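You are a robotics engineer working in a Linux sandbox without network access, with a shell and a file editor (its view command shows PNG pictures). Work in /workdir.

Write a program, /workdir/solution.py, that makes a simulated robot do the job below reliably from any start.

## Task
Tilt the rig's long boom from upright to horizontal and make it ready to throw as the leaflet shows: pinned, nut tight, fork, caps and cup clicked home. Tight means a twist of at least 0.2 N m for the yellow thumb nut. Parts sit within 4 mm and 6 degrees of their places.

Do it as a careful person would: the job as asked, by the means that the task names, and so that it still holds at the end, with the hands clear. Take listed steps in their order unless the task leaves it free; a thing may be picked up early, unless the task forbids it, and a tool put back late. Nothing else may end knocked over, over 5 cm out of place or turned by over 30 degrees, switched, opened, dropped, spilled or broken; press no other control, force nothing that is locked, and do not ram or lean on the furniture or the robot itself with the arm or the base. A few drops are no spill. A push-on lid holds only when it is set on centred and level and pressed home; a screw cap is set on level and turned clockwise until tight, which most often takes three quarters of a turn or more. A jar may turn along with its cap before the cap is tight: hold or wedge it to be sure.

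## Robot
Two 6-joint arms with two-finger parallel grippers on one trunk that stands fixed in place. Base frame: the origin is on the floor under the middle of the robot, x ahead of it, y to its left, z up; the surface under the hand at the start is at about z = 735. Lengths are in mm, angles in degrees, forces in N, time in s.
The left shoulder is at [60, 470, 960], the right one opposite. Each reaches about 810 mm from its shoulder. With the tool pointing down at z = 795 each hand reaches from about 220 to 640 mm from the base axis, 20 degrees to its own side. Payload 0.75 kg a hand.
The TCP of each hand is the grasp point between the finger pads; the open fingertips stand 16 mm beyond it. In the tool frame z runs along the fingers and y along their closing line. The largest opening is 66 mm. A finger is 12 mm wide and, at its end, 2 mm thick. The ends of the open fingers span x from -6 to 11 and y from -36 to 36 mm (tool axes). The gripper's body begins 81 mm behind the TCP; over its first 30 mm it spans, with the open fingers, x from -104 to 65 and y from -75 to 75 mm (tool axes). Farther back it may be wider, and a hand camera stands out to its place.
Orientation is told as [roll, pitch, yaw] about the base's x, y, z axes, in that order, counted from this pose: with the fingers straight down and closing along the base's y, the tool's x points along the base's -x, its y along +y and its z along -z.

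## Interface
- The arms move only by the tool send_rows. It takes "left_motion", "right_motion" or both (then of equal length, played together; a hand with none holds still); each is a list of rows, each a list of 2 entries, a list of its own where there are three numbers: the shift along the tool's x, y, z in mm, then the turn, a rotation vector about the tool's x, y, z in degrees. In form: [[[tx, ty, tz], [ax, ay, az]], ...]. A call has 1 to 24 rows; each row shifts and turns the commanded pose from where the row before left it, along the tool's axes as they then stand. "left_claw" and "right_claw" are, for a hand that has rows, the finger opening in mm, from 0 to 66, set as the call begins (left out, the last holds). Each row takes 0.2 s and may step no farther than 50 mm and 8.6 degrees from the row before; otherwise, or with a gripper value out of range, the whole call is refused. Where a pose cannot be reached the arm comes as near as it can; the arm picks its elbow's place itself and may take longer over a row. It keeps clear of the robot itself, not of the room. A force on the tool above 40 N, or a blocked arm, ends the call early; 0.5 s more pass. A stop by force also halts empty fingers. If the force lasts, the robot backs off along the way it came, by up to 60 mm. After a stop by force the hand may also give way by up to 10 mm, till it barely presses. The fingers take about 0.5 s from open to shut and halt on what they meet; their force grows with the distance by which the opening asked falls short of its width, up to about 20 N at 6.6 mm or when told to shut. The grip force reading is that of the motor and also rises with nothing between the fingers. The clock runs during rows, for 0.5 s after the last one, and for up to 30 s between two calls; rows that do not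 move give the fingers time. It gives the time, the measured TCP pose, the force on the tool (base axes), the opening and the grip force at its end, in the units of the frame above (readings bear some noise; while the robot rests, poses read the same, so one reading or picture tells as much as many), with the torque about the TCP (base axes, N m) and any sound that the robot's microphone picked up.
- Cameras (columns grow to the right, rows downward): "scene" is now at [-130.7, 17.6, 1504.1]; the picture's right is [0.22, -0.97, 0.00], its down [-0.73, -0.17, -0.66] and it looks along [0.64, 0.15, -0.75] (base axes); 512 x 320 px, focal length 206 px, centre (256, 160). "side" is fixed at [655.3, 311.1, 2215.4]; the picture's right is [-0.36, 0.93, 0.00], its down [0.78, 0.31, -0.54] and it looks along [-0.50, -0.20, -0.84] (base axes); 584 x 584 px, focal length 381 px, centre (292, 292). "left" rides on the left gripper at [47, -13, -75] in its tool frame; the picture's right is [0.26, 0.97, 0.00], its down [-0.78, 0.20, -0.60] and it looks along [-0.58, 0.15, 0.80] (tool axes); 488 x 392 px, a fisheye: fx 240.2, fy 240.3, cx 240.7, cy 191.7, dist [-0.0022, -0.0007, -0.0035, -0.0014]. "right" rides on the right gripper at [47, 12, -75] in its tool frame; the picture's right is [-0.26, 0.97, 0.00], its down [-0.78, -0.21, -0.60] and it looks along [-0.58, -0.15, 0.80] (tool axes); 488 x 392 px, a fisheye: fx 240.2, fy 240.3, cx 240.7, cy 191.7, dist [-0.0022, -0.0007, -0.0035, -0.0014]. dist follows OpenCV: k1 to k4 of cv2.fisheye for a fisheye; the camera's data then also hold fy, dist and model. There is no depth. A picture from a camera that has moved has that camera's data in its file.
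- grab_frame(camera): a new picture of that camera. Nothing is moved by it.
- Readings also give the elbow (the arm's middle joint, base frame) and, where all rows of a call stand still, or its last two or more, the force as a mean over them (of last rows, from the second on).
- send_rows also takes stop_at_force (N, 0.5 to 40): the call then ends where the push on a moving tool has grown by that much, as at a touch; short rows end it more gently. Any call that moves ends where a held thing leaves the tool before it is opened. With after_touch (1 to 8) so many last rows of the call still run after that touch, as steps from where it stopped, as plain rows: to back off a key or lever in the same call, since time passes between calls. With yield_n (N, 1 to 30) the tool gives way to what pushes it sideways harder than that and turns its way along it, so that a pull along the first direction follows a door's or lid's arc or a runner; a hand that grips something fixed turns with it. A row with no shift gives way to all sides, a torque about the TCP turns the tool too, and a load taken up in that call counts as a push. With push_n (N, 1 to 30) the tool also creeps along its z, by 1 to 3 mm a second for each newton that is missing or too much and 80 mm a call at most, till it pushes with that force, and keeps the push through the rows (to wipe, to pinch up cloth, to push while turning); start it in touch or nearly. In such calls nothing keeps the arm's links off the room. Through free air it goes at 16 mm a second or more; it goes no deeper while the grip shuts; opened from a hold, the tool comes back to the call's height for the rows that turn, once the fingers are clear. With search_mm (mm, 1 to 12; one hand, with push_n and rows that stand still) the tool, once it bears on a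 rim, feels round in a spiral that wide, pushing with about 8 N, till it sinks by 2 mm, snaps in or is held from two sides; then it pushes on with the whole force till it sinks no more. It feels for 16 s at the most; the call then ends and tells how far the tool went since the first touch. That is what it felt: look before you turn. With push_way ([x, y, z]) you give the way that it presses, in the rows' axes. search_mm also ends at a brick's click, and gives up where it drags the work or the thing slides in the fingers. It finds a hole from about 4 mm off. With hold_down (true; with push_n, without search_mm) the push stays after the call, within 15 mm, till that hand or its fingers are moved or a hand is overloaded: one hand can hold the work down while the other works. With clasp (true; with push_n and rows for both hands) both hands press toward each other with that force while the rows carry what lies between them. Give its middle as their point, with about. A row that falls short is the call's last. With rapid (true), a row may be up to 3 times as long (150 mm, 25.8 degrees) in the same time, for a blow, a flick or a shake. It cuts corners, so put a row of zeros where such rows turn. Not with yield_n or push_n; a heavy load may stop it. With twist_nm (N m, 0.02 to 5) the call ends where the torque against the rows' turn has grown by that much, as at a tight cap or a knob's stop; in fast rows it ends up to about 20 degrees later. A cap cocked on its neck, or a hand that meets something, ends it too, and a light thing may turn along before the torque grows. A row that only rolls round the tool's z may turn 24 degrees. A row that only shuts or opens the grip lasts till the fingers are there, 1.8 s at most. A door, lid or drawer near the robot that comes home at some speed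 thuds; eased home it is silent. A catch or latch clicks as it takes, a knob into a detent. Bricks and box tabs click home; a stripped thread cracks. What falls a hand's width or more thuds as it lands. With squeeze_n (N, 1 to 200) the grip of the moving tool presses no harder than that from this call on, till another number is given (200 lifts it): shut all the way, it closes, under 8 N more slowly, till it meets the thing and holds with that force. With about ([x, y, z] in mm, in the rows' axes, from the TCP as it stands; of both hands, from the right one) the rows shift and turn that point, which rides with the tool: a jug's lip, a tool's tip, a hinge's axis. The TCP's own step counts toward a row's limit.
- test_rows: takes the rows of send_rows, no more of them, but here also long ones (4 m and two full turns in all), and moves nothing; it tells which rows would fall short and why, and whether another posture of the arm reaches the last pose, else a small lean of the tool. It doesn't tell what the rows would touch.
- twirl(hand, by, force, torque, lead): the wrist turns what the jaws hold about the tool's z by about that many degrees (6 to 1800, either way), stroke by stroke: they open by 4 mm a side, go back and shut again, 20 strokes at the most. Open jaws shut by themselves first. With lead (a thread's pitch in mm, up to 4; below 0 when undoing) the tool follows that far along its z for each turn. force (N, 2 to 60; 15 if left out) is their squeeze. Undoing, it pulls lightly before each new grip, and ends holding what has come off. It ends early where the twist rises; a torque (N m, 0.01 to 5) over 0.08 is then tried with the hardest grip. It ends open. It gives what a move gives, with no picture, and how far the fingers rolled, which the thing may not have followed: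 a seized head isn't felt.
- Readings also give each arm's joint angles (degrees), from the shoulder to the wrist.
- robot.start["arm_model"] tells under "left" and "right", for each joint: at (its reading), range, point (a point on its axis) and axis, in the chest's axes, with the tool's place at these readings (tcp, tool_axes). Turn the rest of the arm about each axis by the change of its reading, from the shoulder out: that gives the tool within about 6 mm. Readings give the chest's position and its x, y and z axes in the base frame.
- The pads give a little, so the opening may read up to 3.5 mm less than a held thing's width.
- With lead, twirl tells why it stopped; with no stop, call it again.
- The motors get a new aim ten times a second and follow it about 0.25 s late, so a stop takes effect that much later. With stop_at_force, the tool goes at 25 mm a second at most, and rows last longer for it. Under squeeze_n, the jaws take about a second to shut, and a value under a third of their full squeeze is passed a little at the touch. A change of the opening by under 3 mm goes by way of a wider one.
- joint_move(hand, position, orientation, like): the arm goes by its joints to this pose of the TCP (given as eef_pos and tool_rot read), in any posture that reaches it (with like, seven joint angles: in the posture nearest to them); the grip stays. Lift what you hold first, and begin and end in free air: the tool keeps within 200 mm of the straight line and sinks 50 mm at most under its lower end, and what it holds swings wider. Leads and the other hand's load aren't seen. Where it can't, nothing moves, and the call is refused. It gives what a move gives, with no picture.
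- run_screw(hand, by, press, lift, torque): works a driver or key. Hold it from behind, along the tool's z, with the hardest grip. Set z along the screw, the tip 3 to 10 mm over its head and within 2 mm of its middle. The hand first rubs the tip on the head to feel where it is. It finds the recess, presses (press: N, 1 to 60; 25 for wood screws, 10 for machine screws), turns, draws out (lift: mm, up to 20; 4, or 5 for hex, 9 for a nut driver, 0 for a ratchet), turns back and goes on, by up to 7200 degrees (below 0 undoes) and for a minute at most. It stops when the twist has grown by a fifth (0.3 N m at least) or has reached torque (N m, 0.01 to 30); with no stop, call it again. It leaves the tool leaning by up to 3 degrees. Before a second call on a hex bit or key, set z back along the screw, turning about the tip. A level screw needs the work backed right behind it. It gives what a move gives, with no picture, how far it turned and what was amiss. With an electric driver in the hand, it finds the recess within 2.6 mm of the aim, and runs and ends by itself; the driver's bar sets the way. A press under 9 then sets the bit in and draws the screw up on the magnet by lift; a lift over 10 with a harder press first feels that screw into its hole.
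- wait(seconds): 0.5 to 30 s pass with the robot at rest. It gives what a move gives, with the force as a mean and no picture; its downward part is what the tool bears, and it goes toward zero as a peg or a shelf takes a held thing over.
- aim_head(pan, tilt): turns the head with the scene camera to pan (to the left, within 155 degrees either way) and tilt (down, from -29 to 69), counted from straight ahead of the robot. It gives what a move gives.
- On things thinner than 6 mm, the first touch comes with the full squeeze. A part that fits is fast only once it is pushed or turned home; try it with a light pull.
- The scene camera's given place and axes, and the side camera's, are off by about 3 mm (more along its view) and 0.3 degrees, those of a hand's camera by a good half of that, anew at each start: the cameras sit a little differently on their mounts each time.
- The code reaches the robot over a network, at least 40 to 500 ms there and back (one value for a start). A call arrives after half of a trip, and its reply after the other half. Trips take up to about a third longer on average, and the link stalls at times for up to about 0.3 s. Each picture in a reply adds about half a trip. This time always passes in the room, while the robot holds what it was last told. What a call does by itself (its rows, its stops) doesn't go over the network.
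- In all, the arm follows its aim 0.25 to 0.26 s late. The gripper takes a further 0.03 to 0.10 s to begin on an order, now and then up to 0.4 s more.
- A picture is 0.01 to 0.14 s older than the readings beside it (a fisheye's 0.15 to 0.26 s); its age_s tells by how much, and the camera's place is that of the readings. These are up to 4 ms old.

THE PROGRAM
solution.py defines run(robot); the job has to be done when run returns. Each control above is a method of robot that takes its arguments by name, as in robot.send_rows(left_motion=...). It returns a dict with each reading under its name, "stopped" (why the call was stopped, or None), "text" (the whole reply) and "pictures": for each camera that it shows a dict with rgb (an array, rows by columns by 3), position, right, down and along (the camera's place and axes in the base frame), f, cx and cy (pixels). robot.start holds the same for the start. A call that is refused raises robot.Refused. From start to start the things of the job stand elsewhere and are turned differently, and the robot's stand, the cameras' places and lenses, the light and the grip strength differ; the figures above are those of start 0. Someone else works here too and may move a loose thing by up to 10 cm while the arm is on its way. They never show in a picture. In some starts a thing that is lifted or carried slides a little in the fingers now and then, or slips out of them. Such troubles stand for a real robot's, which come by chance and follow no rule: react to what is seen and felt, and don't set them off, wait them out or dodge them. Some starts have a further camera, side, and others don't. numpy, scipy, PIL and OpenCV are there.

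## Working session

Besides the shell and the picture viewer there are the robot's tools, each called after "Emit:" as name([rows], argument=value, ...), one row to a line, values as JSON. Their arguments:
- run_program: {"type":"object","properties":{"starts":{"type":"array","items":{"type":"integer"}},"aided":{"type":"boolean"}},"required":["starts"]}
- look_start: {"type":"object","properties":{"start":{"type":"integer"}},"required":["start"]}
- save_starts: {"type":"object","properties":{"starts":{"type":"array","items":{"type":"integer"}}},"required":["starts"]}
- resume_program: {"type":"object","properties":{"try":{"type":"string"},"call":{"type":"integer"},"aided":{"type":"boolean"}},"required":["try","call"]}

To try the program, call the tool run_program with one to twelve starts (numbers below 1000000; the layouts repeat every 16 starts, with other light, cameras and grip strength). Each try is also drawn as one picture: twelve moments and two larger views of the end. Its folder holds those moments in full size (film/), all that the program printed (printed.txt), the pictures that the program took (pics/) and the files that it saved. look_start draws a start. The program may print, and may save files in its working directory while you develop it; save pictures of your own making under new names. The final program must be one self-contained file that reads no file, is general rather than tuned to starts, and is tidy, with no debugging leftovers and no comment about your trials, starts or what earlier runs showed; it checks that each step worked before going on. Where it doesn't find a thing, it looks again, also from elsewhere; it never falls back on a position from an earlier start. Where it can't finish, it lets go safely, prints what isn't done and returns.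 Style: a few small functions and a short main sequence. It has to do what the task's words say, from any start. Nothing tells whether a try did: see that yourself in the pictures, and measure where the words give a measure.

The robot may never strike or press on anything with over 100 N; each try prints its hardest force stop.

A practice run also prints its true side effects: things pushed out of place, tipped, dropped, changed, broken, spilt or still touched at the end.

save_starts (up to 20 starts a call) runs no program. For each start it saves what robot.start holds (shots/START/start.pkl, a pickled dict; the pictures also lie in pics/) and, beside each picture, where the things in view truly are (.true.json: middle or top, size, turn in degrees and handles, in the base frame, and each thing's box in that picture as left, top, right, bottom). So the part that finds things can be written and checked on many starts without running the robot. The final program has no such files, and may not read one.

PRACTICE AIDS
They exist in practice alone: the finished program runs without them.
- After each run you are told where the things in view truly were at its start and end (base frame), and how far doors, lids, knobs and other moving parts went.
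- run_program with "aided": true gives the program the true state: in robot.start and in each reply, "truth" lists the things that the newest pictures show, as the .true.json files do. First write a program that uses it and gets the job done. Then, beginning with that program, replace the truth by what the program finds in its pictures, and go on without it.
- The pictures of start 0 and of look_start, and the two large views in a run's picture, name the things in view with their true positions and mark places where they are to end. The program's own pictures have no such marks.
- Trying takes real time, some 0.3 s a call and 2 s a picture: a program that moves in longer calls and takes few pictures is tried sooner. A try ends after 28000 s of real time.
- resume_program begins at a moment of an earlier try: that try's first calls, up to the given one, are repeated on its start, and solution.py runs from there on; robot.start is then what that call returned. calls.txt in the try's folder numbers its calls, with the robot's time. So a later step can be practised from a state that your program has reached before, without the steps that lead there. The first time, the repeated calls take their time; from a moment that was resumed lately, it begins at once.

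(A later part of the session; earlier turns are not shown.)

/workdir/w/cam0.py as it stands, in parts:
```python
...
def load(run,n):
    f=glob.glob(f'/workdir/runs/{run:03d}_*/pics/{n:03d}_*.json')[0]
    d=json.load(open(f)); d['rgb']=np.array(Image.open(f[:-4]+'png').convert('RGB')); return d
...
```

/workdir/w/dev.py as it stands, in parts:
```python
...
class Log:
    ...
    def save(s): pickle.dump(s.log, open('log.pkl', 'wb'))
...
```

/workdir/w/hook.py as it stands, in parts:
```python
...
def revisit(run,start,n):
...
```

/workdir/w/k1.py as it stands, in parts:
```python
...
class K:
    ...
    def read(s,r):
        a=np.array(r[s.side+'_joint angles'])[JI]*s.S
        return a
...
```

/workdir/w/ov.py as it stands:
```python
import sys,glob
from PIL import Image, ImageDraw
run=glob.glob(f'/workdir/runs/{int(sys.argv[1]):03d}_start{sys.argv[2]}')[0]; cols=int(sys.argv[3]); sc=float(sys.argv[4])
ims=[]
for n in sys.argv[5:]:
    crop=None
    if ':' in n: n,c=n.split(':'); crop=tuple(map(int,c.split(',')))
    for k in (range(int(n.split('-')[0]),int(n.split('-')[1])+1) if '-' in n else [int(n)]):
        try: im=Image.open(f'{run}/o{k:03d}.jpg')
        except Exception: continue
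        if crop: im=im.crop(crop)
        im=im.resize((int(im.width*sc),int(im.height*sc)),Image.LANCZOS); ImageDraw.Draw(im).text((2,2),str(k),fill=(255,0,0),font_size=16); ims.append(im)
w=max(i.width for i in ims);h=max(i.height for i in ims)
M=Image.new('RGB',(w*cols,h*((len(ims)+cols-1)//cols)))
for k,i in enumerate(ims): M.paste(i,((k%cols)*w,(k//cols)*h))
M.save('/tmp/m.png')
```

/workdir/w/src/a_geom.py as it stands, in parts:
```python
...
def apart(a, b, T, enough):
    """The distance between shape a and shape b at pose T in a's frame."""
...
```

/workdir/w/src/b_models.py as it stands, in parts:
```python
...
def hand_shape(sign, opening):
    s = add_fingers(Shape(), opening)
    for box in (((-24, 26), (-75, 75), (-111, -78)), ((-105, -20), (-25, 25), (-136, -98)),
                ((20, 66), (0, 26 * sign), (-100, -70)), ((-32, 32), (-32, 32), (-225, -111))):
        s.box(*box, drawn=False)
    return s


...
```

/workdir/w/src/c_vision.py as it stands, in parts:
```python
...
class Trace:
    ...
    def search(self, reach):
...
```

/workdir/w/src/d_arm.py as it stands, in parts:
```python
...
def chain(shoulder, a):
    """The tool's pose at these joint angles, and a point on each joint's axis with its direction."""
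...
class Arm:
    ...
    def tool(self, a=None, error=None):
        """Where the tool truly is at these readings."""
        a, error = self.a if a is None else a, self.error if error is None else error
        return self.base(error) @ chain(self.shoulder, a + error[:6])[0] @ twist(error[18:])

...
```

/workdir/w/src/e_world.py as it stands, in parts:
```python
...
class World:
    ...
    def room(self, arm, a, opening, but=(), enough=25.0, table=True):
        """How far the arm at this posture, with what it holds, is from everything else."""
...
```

View /tmp/m.png

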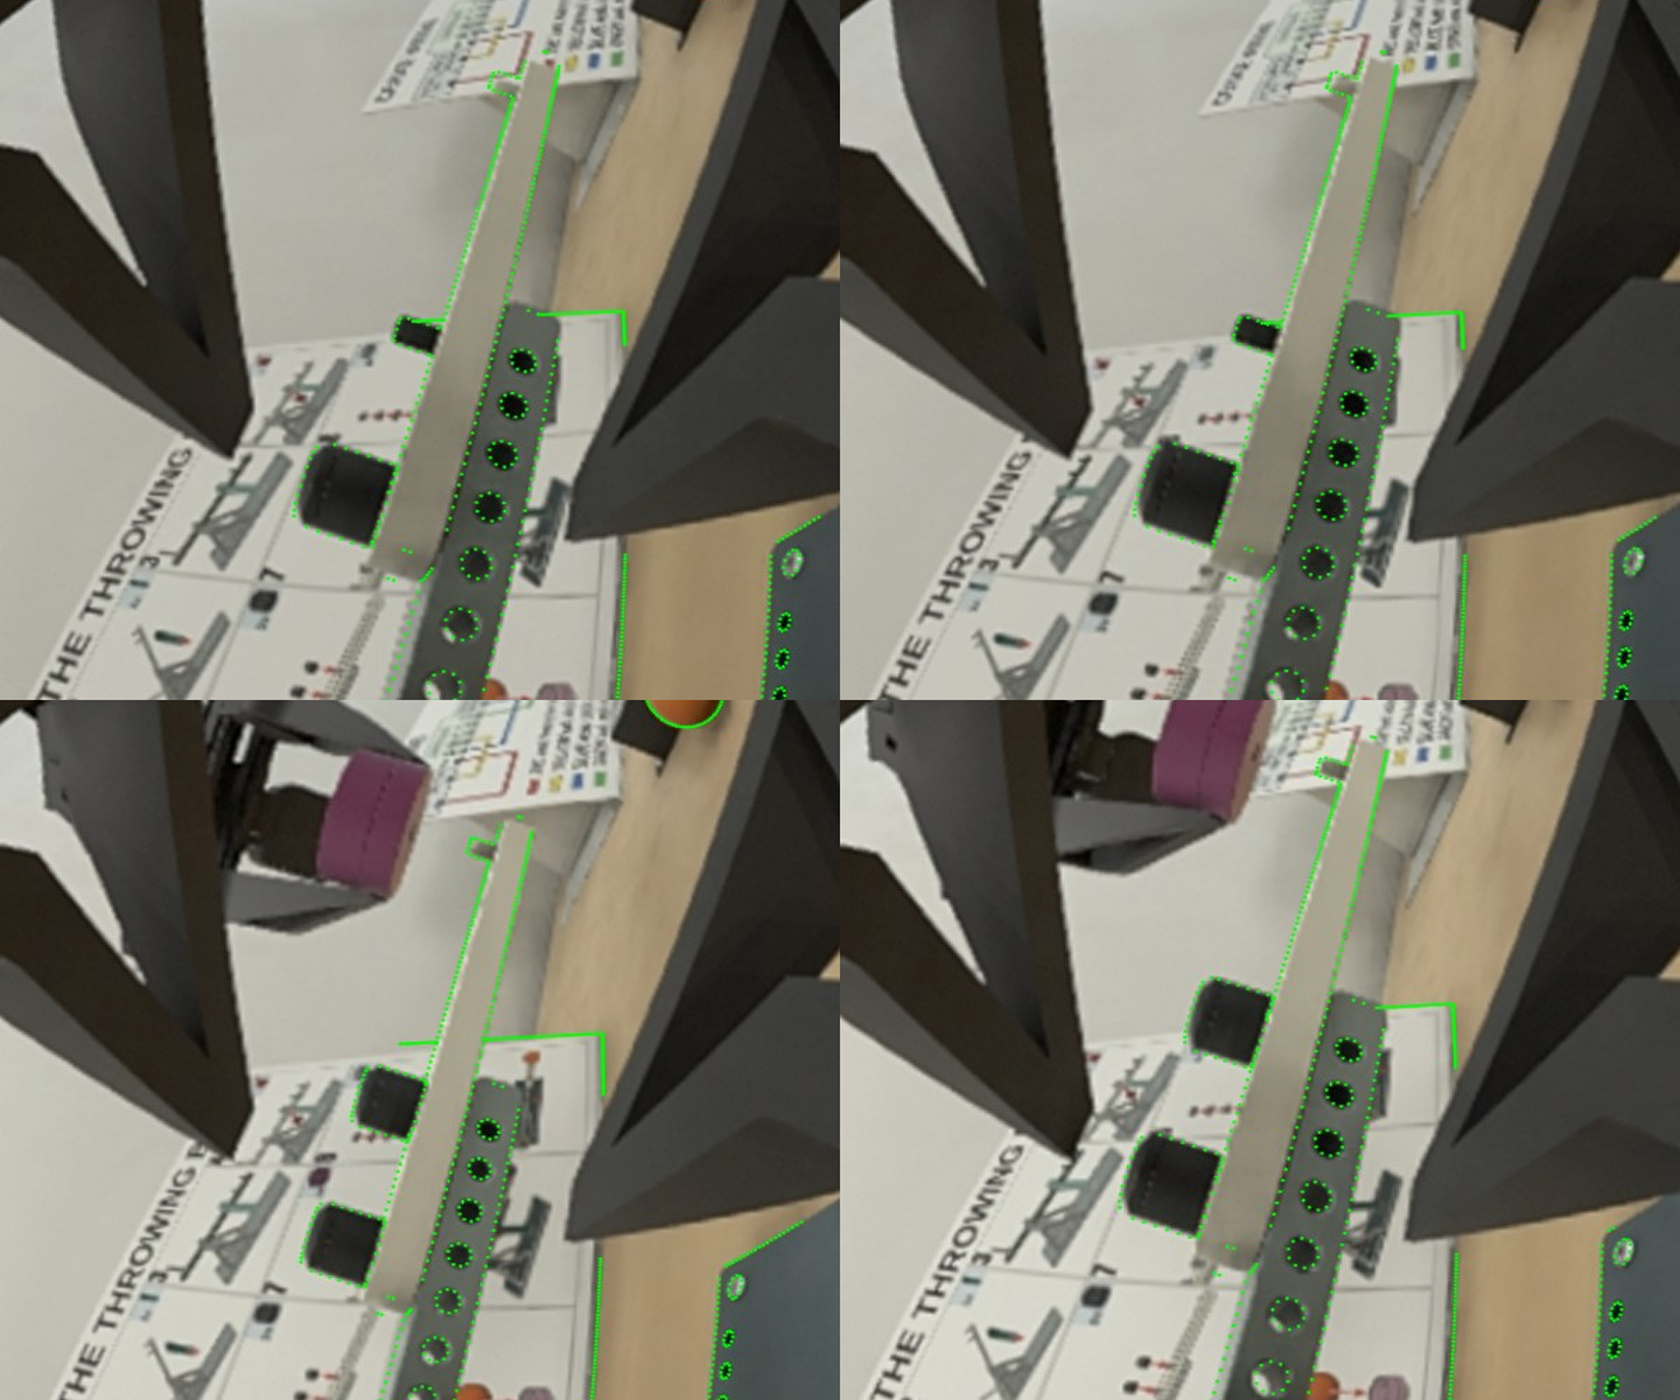

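```bash
cd /workdir/runs; for s in 45 59 55; do echo "=== $s"; grep -n '#####\|TROUBLE\|STOP' 031_start$s/trace.txt | grep -v 'bring_forward' | grep -B1 'TROUBLE\|STOP' | cut -c1-190; done
```

```text
=== 45
48:  TROUBLE the extension is not to be seen
--
614:##### mount disc
631:  TROUBLE the disc has moved
--
700:##### mount disc
748:  STOP left send_rows [ -33.   35.   76.  -15.   66. -104.] [-3.0, 1.2, -0.6] [-0.07, -0.25, 0.08] stopped in row 2 (left hand): it sank and bears again, or is held from two sides; the c
759:##### mount disc
803:  STOP left send_rows [-35.  44.  56. -13.  89. -65.] [-1.8, 0.8, 0.7] [-0.02, -0.12, 0.0] stopped in row 2 (left hand): it sank and bears again, or is held from two sides; the commanded
812:  TROUBLE the left arm does not reach
815:##### mount disc
818:  TROUBLE the left arm stopped: out of reach
821:##### mount disc
824:  STOP left send_rows [-58.  52.  87.  29. 109.  20.] [0.0, -1.0, -2.4] [-0.24, 0.0, -0.02] stopped in row 22 (left hand): the force on the tool passed its limit at 51 N (the readings ar
825:  TROUBLE the left arm stopped: stopped in row 22 (left hand): the force on the tool passed its limit at 51 N (the readings are from after the stop); the commanded pose is now the measur
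828:##### mount disc
831:  STOP left send_rows [-62.  54.  84.  33. 107.  21.] [0.4, -1.9, -0.5] [-0.5, 0.05, -0.14] stopped in row 6 (left hand): the force on the tool passed its limit at 40 N (the readings are
832:  TROUBLE the left arm stopped: stopped in row 6 (left hand): the force on the tool passed its limit at 40 N (the readings are from after the stop); the commanded pose is now the measure
--
956:##### tighten
1113:  STOP left send_rows [-39.  37.  66.   2.  80.  25.] [-2.4, 2.4, 1.7] [-0.14, -0.18, -0.05] stopped in row 24 (left hand): the torque grew by the amount asked; the commanded pose is no
1114:  TROUBLE the left arm stopped: stopped in row 24 (left hand): the torque grew by the amount asked; the commanded pose is now the measured one
=== 59
515:##### mount cap
535:  STOP left send_rows [-26.  34. 114. -41.  49. -39.] [-5.2, 2.1, 2.5] [0.08, -0.13, 0.08] stopped in row 1 (left hand): the force on the tool passed its limit at 52 N (the readings are 
536:  TROUBLE the left arm stopped: stopped in row 1 (left hand): the force on the tool passed its limit at 52 N (the readings are from after the stop); the commanded pose is now the measure
539:##### mount cap
546:  TROUBLE the cap has moved
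--
814:##### mount disc
866:  STOP left send_rows [ -16.   27.   90.  -14.   58. -108.] [4.4, 0.2, 4.3] [0.07, 0.31, -0.06] stopped in row 2 (left hand): it sank and bears again, or is held from two sides; the comm
--
996:##### tighten
1154:  STOP left send_rows [-21.  30.  78.  -1.  73. -56.] [3.6, -0.7, 0.0] [0.07, 0.17, -0.27] stopped in row 13 (left hand): the torque grew by the amount asked; the commanded pose is now 
1155:  TROUBLE the left arm stopped: stopped in row 13 (left hand): the torque grew by the amount asked; the commanded pose is now the measured one
=== 55
181:  TROUBLE the cap was hemmed in
--
706:##### mount disc
759:  STOP left send_rows [-26.  42.  65. -15.  75. -79.] [2.7, -1.4, -0.2] [0.06, 0.16, -0.04] stopped in row 2 (left hand): it sank and bears again, or is held from two sides; the commande
770:##### mount disc
822:  STOP left send_rows [-26.  41.  65. -15.  76. -79.] [0.7, 0.1, 4.2] [-0.09, 0.03, -0.01] stopped in row 2 (left hand): it sank and bears again, or is held from two sides; the commanded
833:##### mount disc
852:  STOP left send_rows [-16.  26. 112.  -6.  57. -16.] [1.4, 0.1, 0.7] [0.1, 0.15, -0.03] stopped in row 7 (left hand): the held thing left the tool; the commanded pose is now the measure
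853:  TROUBLE the left arm stopped: stopped in row 7 (left hand): the held thing left the tool; the commanded pose is now the measured one
856:##### mount disc
906:  STOP left send_rows [-25.  41.  63. -16.  79. -79.] [-2.4, 1.0, 3.4] [-0.01, -0.1, -0.01] stopped in row 2 (left hand): it sank and bears again, or is held from two sides; the commande
--
978:##### tighten
1134:  STOP left send_rows [-31.  39.  61.   1.  77. 131.] [1.6, -2.1, -8.4] [0.03, 0.12, -0.01] stopped in row 14 (left hand): the force on the tool passed its limit at 40 N (the readings a
1135:  TROUBLE the left arm stopped: stopped in row 14 (left hand): the force on the tool passed its limit at 40 N (the readings are from after the stop); the commanded pose is now the measu
```

```bash
cd /workdir/runs; sed -n '759,850p' 031_start45/trace.txt | grep -v '^ locate\|^!!!\|anchor' | sed 's/ dq \[[^]]*\] \[[^]]*\]//' | cut -c1-170; echo ======; sed -n '515,548p' 031_start59/trace.txt | grep -v '^ locate\|^!!!\|anchor' | sed 's/ dq \[[^]]*\] \[[^]]*\]//' | cut -c1-170; echo =====;  sed -n '1120,1165p' 031_start55/trace.txt | grep -v '^ locate\|^!!!\|anchor' | sed 's/ dq \[[^]]*\] \[[^]]*\]//' | cut -c1-170
```

```text
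##### mount disc
pick disc left [   7.    0.   17.   -0. -165.   -0.] [-59.  47.  80. -12.  64. -53.]
> reach_for
   mv [-188.9 -112.8 -129.5] miss [ -3.9   3.7 -10.7] F [1.5, -1.7, 2.7] o 65.9
look left 69 3.1s [-58.  42.  78. -11.  70. -54.] dis* 0.73:0
   mv [ -6.5   0.3 -28.2] miss [ 0.4 -0.3 -0.4] F [1.3, -1.2, 2.2] o 65.9
look left 70 3.1s [-58.  45.  79. -12.  67. -53.] dis* 0.67:0
   mv [ -2.7  -1.5 -13.8] miss [-1.6  1.6 -0.6] F [-4.7, 7.1, 1.3] o 65.9
  glide 0 [-3.7  1.7 -8.2] rot [-0.3  0.3  0. ]
    n [-1.9  1.3 -2.6] [-1.2 -0.9 -4.8] 2
    n [-0.7 -0.7 -2.9] [-0.8 -0.  -2.9] 3
    n [-0.5 -0.  -1.7] [ 0.  -0.1 -0.8] 8
    n [-0.4  0.  -1.4] [ 0.  -0.1 -0.7] 10
  glide -> False
< reach_for None 21s
> grip
< grip None 2s
   mv [ 0.  0. 30.] miss [0.3 0.2 0.6] F [0.7, 0.5, -5.5] o 49.5
   mv [198.3  98.6 147.7] miss [-0.9  0.7  1.3] F [-12.3, 7.1, -4.0] o 49.5
> line_up
look left  3.8s [-34.  43.  50. -11.  95. -66.] 
 feel 71 [-0.2  0.1  1.3 -1.  -0.9 -0.2] 43/5268 44/5265 
   mv [-1.4  0.4  5.1] miss [ 1.1  0.9 -1.5] F [13.5, -9.6, -0.9] o 49.5
   mv [  1.1   1.  -13.5] miss [ 0.4  0.4 -1.1] F [1.3, -0.7, 1.5] o 49.5
look left  5.0s [-34.  42.  54. -12.  92. -65.] 
 feel 72 [-0.2  0.1  1.3 -0.7 -1.5  0.1] 43/5247 43/5253 
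< line_up  17s
> lead_in
  glide 25.900000000000002 [  0.4   0.  -34.1] rot [-0.4  0.5 -0.5]
    n [ 0.3  0.  -3. ] [ -0.1   0.3 -31. ] 3
    n [-0.1  0.2 -3. ] [ -0.6  -0.7 -27.5] 2
    n [-0.5 -0.6 -0.3] [ -0.3  -0.6 -27.1] 1
    n [-0.3 -0.5 -1.5] [ -0.3  -0.3 -25.7] 2
    n [-0.2 -0.3 -1.5] [  1.1   0.1 -23.5] 2
    n [ 0.9  0.1 -1.5] [  0.7   0.6 -22.4] 3
    n [ 0.5  0.5 -1.5] [  0.6   0.6 -22.3] 6
    n [ 0.  -0.  -1.5] [  0.3   0.6 -22.2] 9
  glide -> False
  STOP left send_rows [-35.  44.  56. -13.  89. -65.] [-1.8, 0.8, 0.7] [-0.02, -0.12, 0.0] stopped in row 2 (left hand): it sank and bears again, or is held from two side
   seek [ 6.5  7.7 -9.6] 15s [-1.8, 0.8, 0.7] the left tool went since the first touch: [-5.4, -7.0, -13.1] stopped in row 2 (left hand): it sank and bears again, or is h
< lead_in False 52s
   mv [-0.1 -0.1 30.8] miss [ -0.8   0.3 -11.1] F [1.3, -0.3, -6.4] o 47.9
> line_up
look left  4.1s [-34.  42.  52. -13.  94. -67.] 
 feel 73 [  4.4   0.1  -2.4  -1.6 -52.2  -0.9] -2/5155 35/5161 SLID
  TROUBLE the left arm does not reach
== end False t 1277 call 592 tilt 0.0
##### mount disc
> put_aside
> set_down
  TROUBLE the left arm stopped: out of reach
== end False t 1290 call 594 tilt 0.0
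##### mount disc
> put_aside
> set_down
  STOP left send_rows [-58.  52.  87.  29. 109.  20.] [0.0, -1.0, -2.4] [-0.24, 0.0, -0.02] stopped in row 22 (left hand): the force on the tool passed its limit at 51 N 
  TROUBLE the left arm stopped: stopped in row 22 (left hand): the force on the tool passed its limit at 51 N (the readings are from after the stop); the commanded pose i
== end False t 1296 call 595 tilt 0.0
##### mount disc
> put_aside
> set_down
  STOP left send_rows [-62.  54.  84.  33. 107.  21.] [0.4, -1.9, -0.5] [-0.5, 0.05, -0.14] stopped in row 6 (left hand): the force on the tool passed its limit at 40 N (
  TROUBLE the left arm stopped: stopped in row 6 (left hand): the force on the tool passed its limit at 40 N (the readings are from after the stop); the commanded pose is
== end False t 1298 call 596 tilt 0.0
##### mount disc
> let_go
   relax [-0.5  0.2  1. ] [-0.1, 0.5, -5.0] o 47.9
   mv [ -2.6 -41.6  17. ] miss [-1.6  1.9 -6.1] F [-2.7, 6.9, 2.2] o 59.9
< let_go None 6s
   mv [ 64.7 -56.7  50.7] miss [ -2.8   1.7 -11. ] F [6.4, -7.3, -1.9] o 65.7
look left 74 4.4s [-51.  26.  89.   8.  67.  91.] dis* 0.53:109 nut 0.52:1 bal 0.72:1
pick disc left [   7.    0.   17.   -0. -165.   -0.] [-38.  32. 112.  -8.  52. -27.]
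> reach_for
   mv [-41.9 107.3 -81.9] miss [ 0.2  0.7 -0.2] F [0.9, -0.8, 3.9] o 65.7
look left 75 6.1s [-38.  26. 109.  -6.  60. -28.] dis* 0.80:109
   mv [ -8.3   1.8 -26.8] miss [-0.9  0.8 -0.2] F [1.7, -1.0, 2.8] o 65.7
======
##### mount cap
pick cap left [   9.    0.   16.   -0. -150.   -0.] [-26.  35. 110. -38.  52. -39.]
> reach_for
   mv [-151.2  131.7 -114.9] miss [-0.8  3.2  2.3] F [1.7, -0.5, 3.2] o 35.1
look left 52 3.6s [-23.  30. 109. -34.  59. -42.] cap* 1.00:1 cup 0.71:1 dis 0.49:0
   mv [ -7.4 -10.8 -20.9] miss [-2.9 -0.  -0.7] F [-3.9, 2.8, 4.2] o 35.1
look left 53 3.4s [-25.  34. 107. -34.  58. -40.] cap* 1.00:1 cup 0.71:1 dis 0.49:0
   mv [ -9.9  -3.3 -12.8] miss [ 1.2 -1.8 -0.7] F [5.5, -2.5, -4.5] o 35.1
  glide 0 [-1.3 -5.  -7.5] rot [ 0.1  0.1 -0.4]
    n [ 0.3 -2.4 -2.5] [-2.2 -2.6 -6.6] -1
    n [-0.9 -0.9 -2.7] [-3.7 -2.1 -6.3] 4
    n [-2.  -0.5 -2.5] [-1.  -2.2 -3.1] 3
    n [-0.6 -1.5 -1.8] [ 0.4 -1.7 -1. ] 10
    n [-0.5 -0.6 -1.3] [ 0.3 -1.6 -1. ] 13
  glide -> False
< reach_for None 23s
> grip
  STOP left send_rows [-26.  34. 114. -41.  49. -39.] [-5.2, 2.1, 2.5] [0.08, -0.13, 0.08] stopped in row 1 (left hand): the force on the tool passed its limit at 52 N (t
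  TROUBLE the left arm stopped: stopped in row 1 (left hand): the force on the tool passed its limit at 52 N (the readings are from after the stop); the commanded pose is
== end False t 879 call 411 tilt -0.1
##### mount cap
pick cap left [   9.    0.   16.   -0. -150.   -0.] [-26.  35. 112. -40.  51. -40.]
> reach_for
   mv [22.4 13.1 42.8] miss [-3.5  0.1 -5.1] F [-2.1, 0.3, -4.2] o 34.8
look left 54 4.3s [-22.  28. 110. -35.  58. -44.] cap* 0.93:10 cup* 0.55:1 dis 0.49:0
  TROUBLE the cap has moved
== end False t 885 call 416 tilt -0.1
=====
   mv [1.8 0.7 5.6] miss [ 0.8 -0.7  3. ] F [-3.9, 2.7, 0.7] o 42.5
look left 105 2.9s [ -32.   38.   59.    1.   85. -150.] 
   mv [ 1.7 -0.9 -6.4] miss [1.  0.4 2.6] F [4.2, -2.7, 3.8] o 42.5
   mv [ 1.   0.3 -6.4] miss [-0.4  0.6 -0.1] F [3.1, -3.0, 3.7] o 42.5
  glide 0 [-0.4  0.5 -7.1] rot [-0.  -0.2  0.1]
    n [-0.3  0.4 -3. ] [ 0.3 -0.6 -2.6] 4
    n [ 0.3 -0.4 -1.5] [ 0.1 -0.4 -0.4] 2
  glide -> True
> grip
< grip None 6s
   relax [-0.2 -0.2  0.1] [-6.7, 4.2, -4.7] o 24.2
  wring 0.04 lag 0.3 j6 -144 o 24.2 [-3.5, 0.4, -2.1]
  STOP left send_rows [-31.  39.  61.   1.  77. 131.] [1.6, -2.1, -8.4] [0.03, 0.12, -0.01] stopped in row 14 (left hand): the force on the tool passed its limit at 40 N 
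  TROUBLE the left arm stopped: stopped in row 14 (left hand): the force on the tool passed its limit at 40 N (the readings are from after the stop); the commanded pose i
> let_go
   relax [-0.1  1.6  1. ] [0.7, -0.9, -5.0] o 0.2
   mv [-1.2  0.6 25. ] miss [ -1.2  -0.5 -14.1] F [0.0, -0.5, -4.2] o 16.0
< let_go None 7s
   mv [-15.8  -5.8 -14.9] miss [ 1.  -2.  -9.7] F [4.7, -2.7, 3.1] o 42.0
look left 106 2.9s [ -32.   38.   58.    1.   85. -150.] 
   mv [ 1.6 -0.8 -8.1] miss [-0.2  0.4  0.4] F [2.6, -1.8, 2.8] o 42.0
   mv [-0.2  0.3 -8.7] miss [ 0.4 -0.1  1.7] F [0.7, 0.3, 1.7] o 42.0
  glide 0 [ 0.4 -0.2 -5.4] rot [0.  0.1 0.2]
    n [ 0.3 -0.1 -3. ] [ 0.  -0.2 -1.7] 4
    n [ 0.  -0.1 -1.5] [ 0.  0. -0.] 2
  glide -> True
> grip
< grip None 4s
   relax [-0.2 -0.1  0.1] [-4.6, 3.0, -2.7] o 24.2
  wring 0.47 lag 1.1 j6 -124 o 24.9 [-7.1, 4.0, -3.8]
> let_go
   relax [ 0.  -0.1  0. ] [-2.3, 1.6, -4.3] o 24.9
   mv [ 0.1  0.3 25. ] miss [-1.1  0.3 -1.3] F [-1.3, 0.6, -4.5] o 40.7
< let_go None 7s
== end True t 1750 call 891 tilt 0.8
##### mount ball
pick ball right [  3.   0.   6.   0. 165.   0.] [ 59.  54.  61.  10.  53. -39.]
> reach_for
   mv [-240.1  304.4   83.6] miss [-0.9  0.1  1. ] F [6.1, 1.0, 2.5] o 40.7
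   mv [  71.   539.7 -195.4] miss [-2.1  1.6  2.7] F [-2.0, -4.7, 2.0] o 66.2
```

```bash
cd /workdir/runs; python - <<'E'
import glob,re
for f in sorted(glob.glob('031_*/trace.txt')+glob.glob('029_*/trace.txt')):
    L=open(f).read().split('\n')
    for i,l in enumerate(L):
        if 'STOP' in l and 'sank' not in l or l.startswith('   seek'):
            kind='seek' + (' sank' if 'sank' in l else ' none') if 'seek' in l else l.split('hand): ')[-1][:25]
            out=[]
            for m in L[i+1:i+25]:
                if m.startswith('   relax'): out.append('relax'+re.search(r'\[[^]]*\]',m).group(0))
                if m.startswith('   mv'): out.append(re.search(r'miss (\[[^]]*\])',m).group(1))
                if m.startswith('   anchor'): out.append('anch'+re.search(r'\[[^]]*\]',m).group(0)); break
            print(f[:11],kind,re.sub(' +',' ',' '.join(out)))
E
```

```text
029_start36 seek sank relax[ 0.1 -0.2 0.7] [ -1.7 -0.2 -10.5] [-4. 2.7 -9.6] [ 0.6 -0.6 1. ] [-1.1 -0.2 0.3] [-0.7 0.4 0.8]
029_start36 seek none [-7.1 -8.3 1.3] [ 0.6 -0.8 1.6] [ 0.2 0.6 -0.2]
029_start36 seek none [ 1.8 2.8 -8.8] [ 1. 1.3 -0.5] [0.3 0.7 0.2] [ 0.7 0.1 -1. ] [-0.2 -0.2 0.7] [-0.6 1.2 -1.2] [-0.6 -1.7 -0. ]
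029_start36 seek none [-6.8 -3.9 -2.8] [0.5 0.6 0.2] [0.4 0.1 0.9]
029_start36 seek none [ -6.6 -9.1 -10.2] [ 0.1 -0.2 1.6] [-0.2 0.4 -1.8]
029_start36 seek none [-0.5 -0.5 -4.8] [0.4 0. 1. ] [-0.6 0.1 -0.9]
029_start36 seek sank [ -2. 0.2 -11. ] [-0. 0.4 -0.3] [-0. -0.4 -0.6]
029_start36 seek none [-0.9 -3.6 -7. ] [ 0.2 -0.4 -0.3] [0.9 0.1 0.2]
029_start36 seek none [-6.9 -0.8 -3.1] [0.8 0.3 0.4] [0.4 0.3 0.2]
029_start36 seek sank [ 0.4 1.5 -8.4] [ 0.2 -0.1 0.1] [ 0.1 -0.7 2.3] [-0.2 0.2 -1.2] relax[-0.2 0.6 0. ] [-0.3 -3.5 2.3]
029_start36 seek none [-5.9 -0.6 -9.6] [-0.6 2.5 -0.6] [ 0.1 -0.1 0.2] [ 0.4 1.6 -0.9] [ 0.1 -1. 0.8] [-0.1 -0.8 0.5] [ 1.4 0.9 -0.5] [-0.5 1. 1.4] [-0.5 0.7 -0.5]
029_start36 seek none [-3.8 3.8 0.6] [0. 0.7 2.7] [-0.7 -0.7 3. ] [-1.5 -0.5 0.7] [1.1 0. 5.2] [-0.5 -0.3 -0.8] [0.4 1.1 2.5]
029_start36 seek none [-2.7 3.1 0.2] [0.8 0.4 0.7] [0.7 0.5 0.1]
029_start36 seek none [ -8. -14.3 -3.3] [ 0.7 1.1 -0.3] [0.7 0.6 2.1]
029_start36 seek none [ 5.3 10.4 -3.7] [ 0.6 -0.5 0.6] [1. 1.8 0.6]
029_start36 seek none [-3.5 2.5 -9.6] [ 1.7 0.7 -0.4] [ 0.7 -1. -0.8]
029_start36 seek sank [ -2.4 0.6 -12.1] [-1.3 -0.2 -1. ] [-0.2 0.1 0.5]
029_start36 seek none [ 5.3 1.9 -10.9] [ 0.5 -0.4 0.1] [-0.4 -0.3 1.1]
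029_start36 seek none [-0.5 -0.3 -8.3] [-1.2 -0.4 -0.7] [-2.5 0.1 -1.1] [-0.9 -1.1 -0.5] relax[0.1 0.1 0.1] [-0.1 0.1 -0.8]
029_start36 seek none [-5.6 -6. -9.4] [ 0.2 1.4 -0.4] [-0.3 -0.2 -0.6]
029_start36 seek none [ 3.4 -2.3 -9.3] [0.4 0.2 0. ] [0.1 0.1 0.2]
029_start36 seek none [-3.8 0.9 -6.8] [ 0.7 2.4 -0.4] [-0.3 0.5 0.2] [-0. -0. -0.9] [ 0.1 -0.3 -0.3]
029_start36 seek sank [ -1.1 1.7 -10.5] [0.3 0.1 1. ] [ 0.1 0.5 -1.4]
029_start36 seek sank [ -1.3 1.5 -10.2] [ 0.5 -0.7 0.7] [-0.3 -0.3 -0.2]
029_start36 seek none [-3.7 -5.2 -8.8] [ 0. -0.8 0.2] [ 0.2 -0.5 -1. ] [0.2 0.2 1.3] [-0.2 0.3 0.4]
029_start36 seek none [-5.1 -6. -7.2] [ 0. 0.3 -0.5] [ 0.6 0.8 -0.1] [ 0. -0.4 -0.5] [0.3 1.1 0.2]
029_start36 seek sank [ -1.8 2.4 -11.1] [ 2.1 -0.6 1. ] [ 0.7 -0.3 -0.1]
029_start36 seek sank [ -2. 1.5 -10.9] [ 0.5 -0.2 0.3] [ 0.6 -0.6 0.2] [ 0.4 1.2 -0.9] relax[0.2 0.2 0.1] [-1. -1.4 0.5]
029_start38 seek sank relax[-0.1 0. -0.2] [ -1.2 -1.4 -13.9] [ 0.2 -1.7 -2.1] [-2.6 0.5 2. ] [-0.9 -0.1 0.6] [-0.6 0.6 0.1]
029_start48 the torque grew by the am relax[-0.3 -0. 0.2] [ -2.2 2. -16.5] [ -5.2 2.6 -13.5] [-0.8 -0.6 -0.1] [-0.2 -1.3 4.8] relax[-0.1 -0. 0.1] relax[-0.1 -0.1 0.2] [-0.1 0.4 -0.8]
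031_start41 seek sank relax[-0. 0. 0.] [ -3.7 -1.3 -12.3] [-4.1 1. -4.3] anch[-3.8 2.3 -6.1]
031_start41 the torque grew by the am relax[-0. -0.2 0.1] [ -4.2 2. -14.7] [ -2.4 1.1 -11.7] anch[ -1. 0.5 -11.2]
031_start44 seek sank relax[0.4 0.1 1.1] [ -2.2 0.8 -12. ] [ -4.4 4.2 -11.3] anch[ -5.4 4. -10.4]
031_start44 the torque grew by the am relax[-0.2 -0.1 0.5] [ -2.2 1.7 -15.8] [ -3. 1.4 -17.1] anch[ -3.2 1. -14.4]
031_start45 seek sank relax[ 0.1 -0. 0.2] [ -3.1 1.4 -12.6] [ -3.9 3.7 -10.7] anch[-4.1 3. -9.8]
031_start45 seek sank [ -0.8 0.3 -11.1] anch[-0.2 -0.3 1.4]
031_start45 the force on the tool pas relax[-0.5 0.2 1. ] [-1.6 1.9 -6.1] [ -2.8 1.7 -11. ] anch[-0.5 -0.4 -0.1]
031_start45 the force on the tool pas relax[-0.5 0.2 1. ] [-1.6 1.9 -6.1] [ -2.8 1.7 -11. ] anch[-0.5 -0.4 -0.1]
031_start45 the torque grew by the am relax[ 0. -1.2 1.2] [ -2.8 2.5 -12.4] [ -2.9 2.5 -12.6] anch[ -2.4 1.6 -11.7]
031_start47 seek sank relax[0.3 0.1 0.7] [ -4.6 -2.4 -14.1] [-3.7 -0.4 -9.2] anch[-2.9 0.1 -2. ]
031_start47 the torque grew by the am relax[-0.2 -0.3 -0. ] [ -1.9 1.7 -14.1] [ -0.5 1.5 -10.9] anch[ -2.2 0.5 -11. ]
031_start51 seek sank relax[-0.1 -0.1 0.2] [-1. 1.1 -5.5] [ -5.3 1.6 -10. ] anch[ -4.3 1.8 -10.5]
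031_start51 the torque grew by the am relax[ 0. -0.1 0.2] [-1.5 1.9 -9.6] [-1.9 3. -9.2] anch[-1.2 0.6 -8.6]
031_start55 seek sank relax[-0. 0.1 0.8] [ -2.8 0.3 -14.6] [-6.3 2.5 -9.7] anch[-3.9 2.6 -8.5]
031_start55 seek sank relax[0.4 0. 2.1] [ -3. 0.7 -16.6] [-6.4 1.7 -8.8] anch[-4.6 2.1 -8.1]
031_start55 the held thing left the t relax[0.3 0.4 0.1] [-6.4 -0.2 -7.1] [-3.4 1.9 -5.5] anch[-0.9 0.4 -0.6]
031_start55 seek sank relax[-0. -0.1 0.3] [ -1.9 -0.3 -14.3] [ -5. 1.6 -13.1] anch[ -4.5 1.6 -11.7]
031_start55 the force on the tool pas relax[-0.1 1.6 1. ] [ -1.2 -0.5 -14.1] [ 1. -2. -9.7] anch[ -0.3 -0.8 -12. ]
031_start56 the torque grew by the am relax[-0.2 -0.7 1.1] [ -2.4 1.7 -11.4] [-2.6 1.5 -9. ] anch[-3.5 1.3 -9. ]
031_start58 seek sank relax[-0.1 -0.1 0.1] [ -4.6 2.1 -15.9] [ 0.1 0.9 -10.7] anch[ -1.1 0.8 -10.8]
031_start58 the torque grew by the am relax[-0. -0.2 0.1] [ -2. 1. -15.] [ -3.3 0.5 -14. ] anch[ -3. 0.6 -13.5]
031_start59 the force on the tool pas [-3.5 0.1 -5.1] anch[-0. 0.2 0.8]
031_start59 seek sank relax[-0. 0.1 0.3] [ -2.6 -0.8 -10.5] [-5.6 -1.6 -7.5] anch[-3.9 0.4 -6.6]
031_start59 the torque grew by the am relax[-0.1 -0.1 0.1] [ -1.3 0.6 -11.1] [ -2.2 1.2 -10.1] anch[ -2.1 0.5 -10.7]
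031_start68 seek sank relax[0.1 0.1 0.5] [ -3.4 0.3 -10.4] [-6. 2. -6.1] anch[-3.6 2. -5.5]
031_start68 the torque grew by the am relax[-0.3 -0.2 0.7] [ -2.5 1.8 -12.2] [ -2.4 2.8 -10.7] anch[ -2.4 1.3 -11.4]
031_start70 the held thing left the t relax[-0.2 0.5 2.1] [ -1.1 -0.2 -15. ] [ -0.5 -1.8 -10.6] anch[ -1.3 0.2 -11.3]
```

```bash
cd /workdir/w; python - <<'E'
import pickle,numpy as np
L=pickle.load(open('/workdir/runs/031_start45/log.pkl','rb'))
for i in (592,593,594,595,596):
    t=L[i][2].get('text','')
    print(i,L[i][0],{k:(len(v) if k.endswith('motion') else v) for k,v in L[i][1].items()}); print('\n'.join(x[:260] for x in t.split('\n') if not x.startswith(('right','chest','head','left_wrist_t','left_grasp','left_elbow'))))
E
python ov.py 31 45 3 0.6 72 73 74
```

```text
592 grab_frame {'camera': 'left'}
taken
593 send_rows {'left_motion': 24}
t: 1285.8
left_eef_pos: [377.3, 193.9, 835.5]
left_tool_rot: [42.0, 18.2, -49.3]
left_wrist_force: [0.7, -1.0, 1.1]
left_opening: 47.9
left_joint angles: [58.3, 37.9, 0.0, 89.9, -39.3, 80.3, 18.8]
left joints allow a turn about the tool's z of: [190.0, -150.0]
594 send_rows {'left_motion': 18}
t: 1289.7
left_eef_pos: [365.7, 153.6, 797.7]
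left_tool_rot: [36.5, 62.7, -119.2]
left_wrist_force: [8.2, -5.5, 10.2]
left_opening: 47.9
left_joint angles: [70.9, 44.9, 0.0, 104.7, -77.0, 72.4, -14.9]
left hand out of reach, approached as far as the arm can: row 14 (row 14: the arm would meet the robot's body; short by 6.0 mm and 5.0 degrees)
left joints allow a turn about the tool's z of: [150.0, -190.0]
595 send_rows {'left_motion': 23}
t: 1295.7
left_eef_pos: [298.8, 262.8, 809.7]
left_tool_rot: [-2.5, 72.5, -88.4]
left_wrist_force: [0.0, -1.0, -2.4]
left_opening: 47.9
left_joint angles: [57.5, 52.4, 0.0, 86.6, -28.5, 109.0, -20.0]
left joints allow a turn about the tool's z of: [150.0, -190.0]
stops so far: 1, the hardest at 51 N
stopped in row 22 (left hand): the force on the tool passed its limit at 51 N (the readings are from after the stop); the commanded pose is now the measured one
596 send_rows {'left_motion': 7}
t: 1297.9
left_eef_pos: [305.8, 233.6, 803.2]
left_tool_rot: [8.0, 70.3, -87.5]
left_wrist_force: [0.4, -1.9, -0.5]
left_opening: 47.9
left_joint angles: [61.9, 53.5, 0.0, 83.7, -33.5, 106.5, -20.6]
left joints allow a turn about the tool's z of: [150.0, -190.0]
stops so far: 2, the hardest at 51 N
stopped in row 6 (left hand): the force on the tool passed its limit at 40 N (the readings are from after the stop); the commanded pose is now the measured one
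```

View /tmp/m.png

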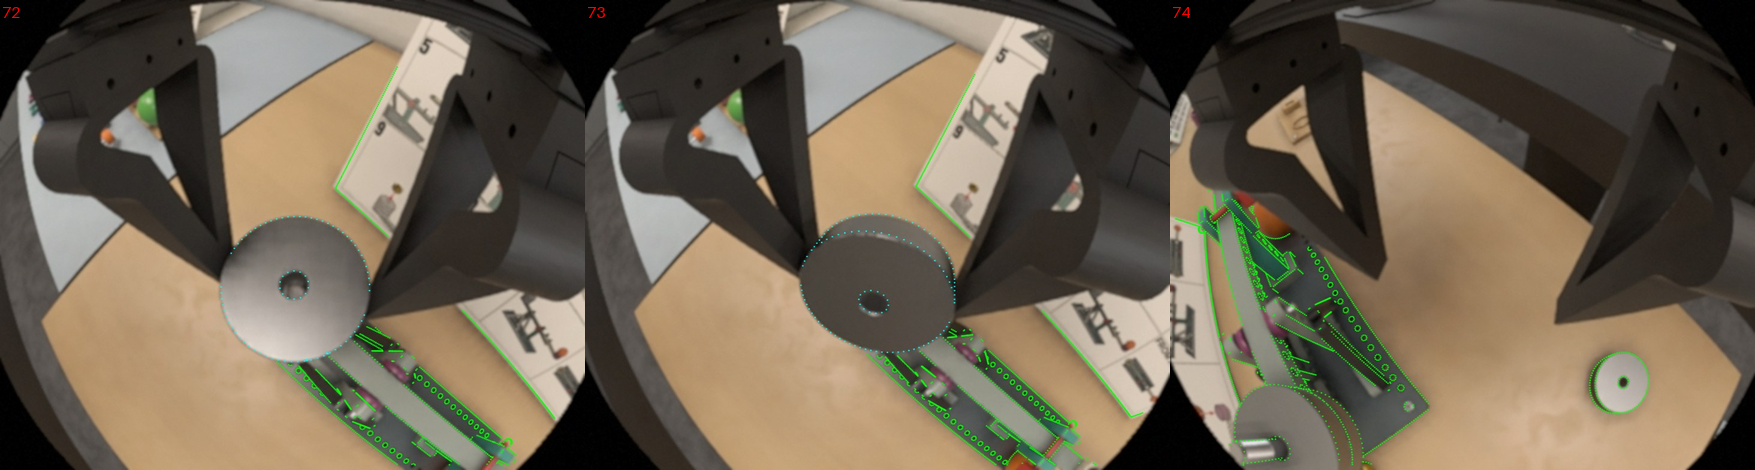

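```bash
cd /workdir/w; cat > /tmp/x.py <<'E'
import hook,numpy as np
from hook import _S as S
W,arm=hook.revisit(31,45,73)
for a in ([-70.9,44.9,104.7,77,72.4,14.9],[-58,52,87,29,109,20],[-62,54,84,33,107,21]):
    a=np.array(a,float); T=arm.tool(a); hand=S.hand_shape(arm.sign,48)
    print(a,W.room(arm,a,48,[arm.held]),(hand.points@T[2,:3]).min()+T[2,3]-S.TABLE,S.apart(hand,W.stand.shape,S.inv(T),50),S.chain(arm.shoulder,a)[1][3].round())
E
python - < /tmp/x.py; cd ../runs; grep -B9 'TROUBLE there is no room' 031_start41/trace.txt | grep -v '^ locate\|^!!!\|anchor\|   mv' | cut -c1-150; grep -B42 'TROUBLE the nut is not on' 031_start51/trace.txt | grep -v '^ locate\|^!!!\|anchor' | sed 's/ dq \[[^]]*\] \[[^]]*\]//' | cut -c1-150
```

```text
[-70.9  44.9 104.7  77.   72.4  14.9] -2.5427555557857886 -1.0359927670052684 -2.5427555557857886 [193.  87. 872.]
[-58.  52.  87.  29. 109.  20.] 3.872882081637954 3.872882081637954 33.446612606867575 [309.  72. 871.]
[-62.  54.  84.  33. 107.  21.] -2.8702975392247936 -2.8702975392247936 27.20130863359296 [285.  48. 865.]
pick cap left [-14.   0.   9.   0.  75.   0.] [-43.  42.  88.  19.  41. -54.]
> reach_for
look left 52 3.6s [-44.  35.  91.  18.  46. -54.] cap* 0.22:1 cup 0.96:0 dis* 0.60:1
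look left 53 5.4s [-44.  40.  89.  19.  45. -60.] cap* 0.22:1 cup 0.96:0 dis* 0.60:1
  TROUBLE there is no room round the cap
--
pick cap left [-14.   0.   9.   0.  75.   0.] [-43.  42.  89.  19.  41. -54.]
> reach_for
look left 56 4.9s [-44.  35.  91.  18.  45. -53.] cap* 0.24:1 cup 0.86:0 dis* 0.60:1
look left 57 4.3s [-44.  39.  89.  20.  44. -59.] cap* 0.20:1 cup 0.86:0 dis* 0.60:1
  TROUBLE there is no room round the cap
--
look left 74 3.7s [-33.  31.  99. -15.  57. -60.] dis* 0.84:0
look left 75 3.1s [-34.  35.  99. -14.  55. -55.] dis* 0.80:0
  TROUBLE there is no room round the disc
> line_up
look left  3.2s [-19.  21.  87. -13.  75. 122.] 
 feel 76 [-4.   0.8  7.  -0.4 -4.9 -0.4] 3/-63 7/18 SLID
   mv [-0.7  5.   9.4] miss [-0.6 -0.4 -0.4] F [0.8, -0.6, -5.0] o 24.1
   mv [ -0.6  -0.6 -12.4] miss [ 0.3 -0.3 -0.8] F [1.7, -0.9, 2.8] o 24.1
look left  3.3s [-19.  21.  88. -11.  75. 121.] 
 feel 77 [-1.9  0.1  3.1  1.2 -3.  -0.3] 4/-68 8/7 
   mv [-0.8 -2.3  8.7] miss [ 0.9 -0.6  2.2] F [4.5, -1.9, -3.6] o 24.1
   mv [ 0.8 -0.7 -9.8] miss [ 0.6 -1.1  1.2] F [1.3, -1.0, 3.6] o 24.1
look left  3.4s [-18.  21.  89. -14.  73. 123.] 
 feel 78 [-3.6  0.7  6.2 -0.1 -4.9 -0.3] 3/-81 7/-16 SLID
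   mv [ 1.6  0.4 16.2] miss [-1.2  0.1 -1.5] F [0.8, -0.5, -4.9] o 24.1
   mv [ -1.1  -0.1 -13.5] miss [-0.5 -0.7 -0.1] F [0.3, -1.1, 3.0] o 24.1
look left  3.4s [-19.  21.  88. -11.  74. 121.] 
 feel 79 [-3.8  0.8  6.7 -0.4 -4.9 -0.3] 3/-65 7/4 SLID
< line_up  35s
> lead_in
  glide 7.5 [ -0.3   0.1 -15.2] rot [ 0.6 -0.1  0.3]
    n [-0.3  0.2 -3. ] [  0.1  -0.1 -11. ] 3
    n [ 0.1  0.  -2.1] [ 0.5 -0.3 -8.1] 3
    n [ 0.4 -0.1 -1.5] [ 0.6 -0.2 -6.8] 2
    n [ 0.5 -0.1 -0.3] [ 0.  -0.1 -5.3] 4
    n [ 0.  -0.  -1.5] [ 0.3  0.  -2.3] -0
  glide -> True
  glide 0.8 [ 0.  -0.  -2.3] rot [0.3 0.2 0.3]
    n [ 0.  -0.  -1.5] [-0.2  0.1 -1.3] 1
    n [-0.1  0.1 -1.5] [-0.9  0.5 -1.3] 3
    n [-0.7  0.4 -1.5] [-1.3  0.7 -1.2] 7
  glide -> True
< lead_in True 16s
> let_go
   relax [-0.  -0.1  0.1] [3.7, -2.3, 2.4] o 24.1
  HEARD left ['heard: thud'] 36.1 36.1
   mv [ 5.8  6.7 44.1] miss [-0.7 -0.9 -0.5] F [-0.2, -0.3, -4.1] o 36.1
< let_go None 8s
look left 80 2.7s [-18.  20.  83. -11.  80. 121.] 
 refit nut [-0.4 -0.3  0.4  1.  -0.2 -0. ] 0.00 1.00 -0
  TROUBLE the nut is not on the rig
```

```bash
cd /workdir/w; python - <<'E'
from PIL import Image
import numpy as np
ims=[np.array(Image.open(f'/workdir/runs/031_start{s}/o{n:03d}.jpg'))[250:650,300:700] for s,n in ((51,74),(51,75),(51,76),(51,77),(51,79),(41,53),(41,57),(41,75))]
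Image.fromarray(np.vstack([np.hstack(ims[:4]),np.hstack(ims[4:])])).resize((1920,960)).save('/tmp/m.png')
E
grep -A22 '##### mount nut' ../runs/031_start51/trace.txt | grep -v '^ locate\|^!!!\|anchor' | sed 's/ dq \[[^]]*\] \[[^]]*\]//' | cut -c1-150 | head -22; grep -A200 'TROUBLE the nut is not' ../runs/031_start51/trace.txt | grep 'feel\|pick'
```

```text
##### mount nut
pick nut left [  1.   0.  21.   0. 165.   0.] [-23.  57.  57. -10.  77. 147.]
> reach_for
   mv [  82.6  -73.3 -127.7] miss [ -5.3   1.6 -10. ] F [3.4, -1.3, 3.1] o 44.9
look left 67 3.5s [-23.  55.  51.  -9.  85. 147.] nut* 0.46:1
   mv [ -7.1  -2.9 -26.4] miss [-0.4 -0.9  0.9] F [3.0, -0.5, 2.4] o 44.9
look left 68 2.7s [-23.  56.  55.  -9.  80. 148.] nut* 0.55:1
   mv [ -3.8  -1.1 -12.5] miss [-0.2  0.6  0.6] F [3.1, -0.5, 2.8] o 44.9
  glide 0 [-2.2  0.1 -7.1] rot [-0.2  0.  -0.3]
    n [-1.   0.2 -2.9] [-0.8 -0.5 -2.3] 1
    n [-0.5 -0.4 -1.4] [-0.6 -0.3 -0.9] 1
    n [-0.7 -0.3 -1.4] [-0.5 -0.5  0.6] 2
  glide -> True
< reach_for None 29s
> grip
< grip None 2s
   mv [ 0.  0. 30.] miss [-1.5  0.5 -2.7] F [4.9, -2.4, -4.2] o 24.1
   mv [-68.5  58.4 143.1] miss [ 2.1 -1.6 -0.4] F [3.4, -0.7, 2.7] o 24.1
> line_up
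--
##### mount nut
   mv [-113.8    2.1  -56.3] miss [-2.7 -0.7 -0.7] F [6.8, -1.6, -2.1] o 65.8
pick nut left [  4.   0.  18.   0. 180.   0.] [ 1. 45. 81. -1. 53.  3.]
 feel 84 [-1.2  0.4  2.1  0.3 -0.7 -0.1] 11/1309 16/1315 
 feel 85 [-0.9  0.3  1.6  0.2 -2.  -0.1] 12/1333 15/1348 
 feel 86 [-1.2  0.4  2.5 -0.1 -1.4 -0.1] 10/1346 15/1335 
```

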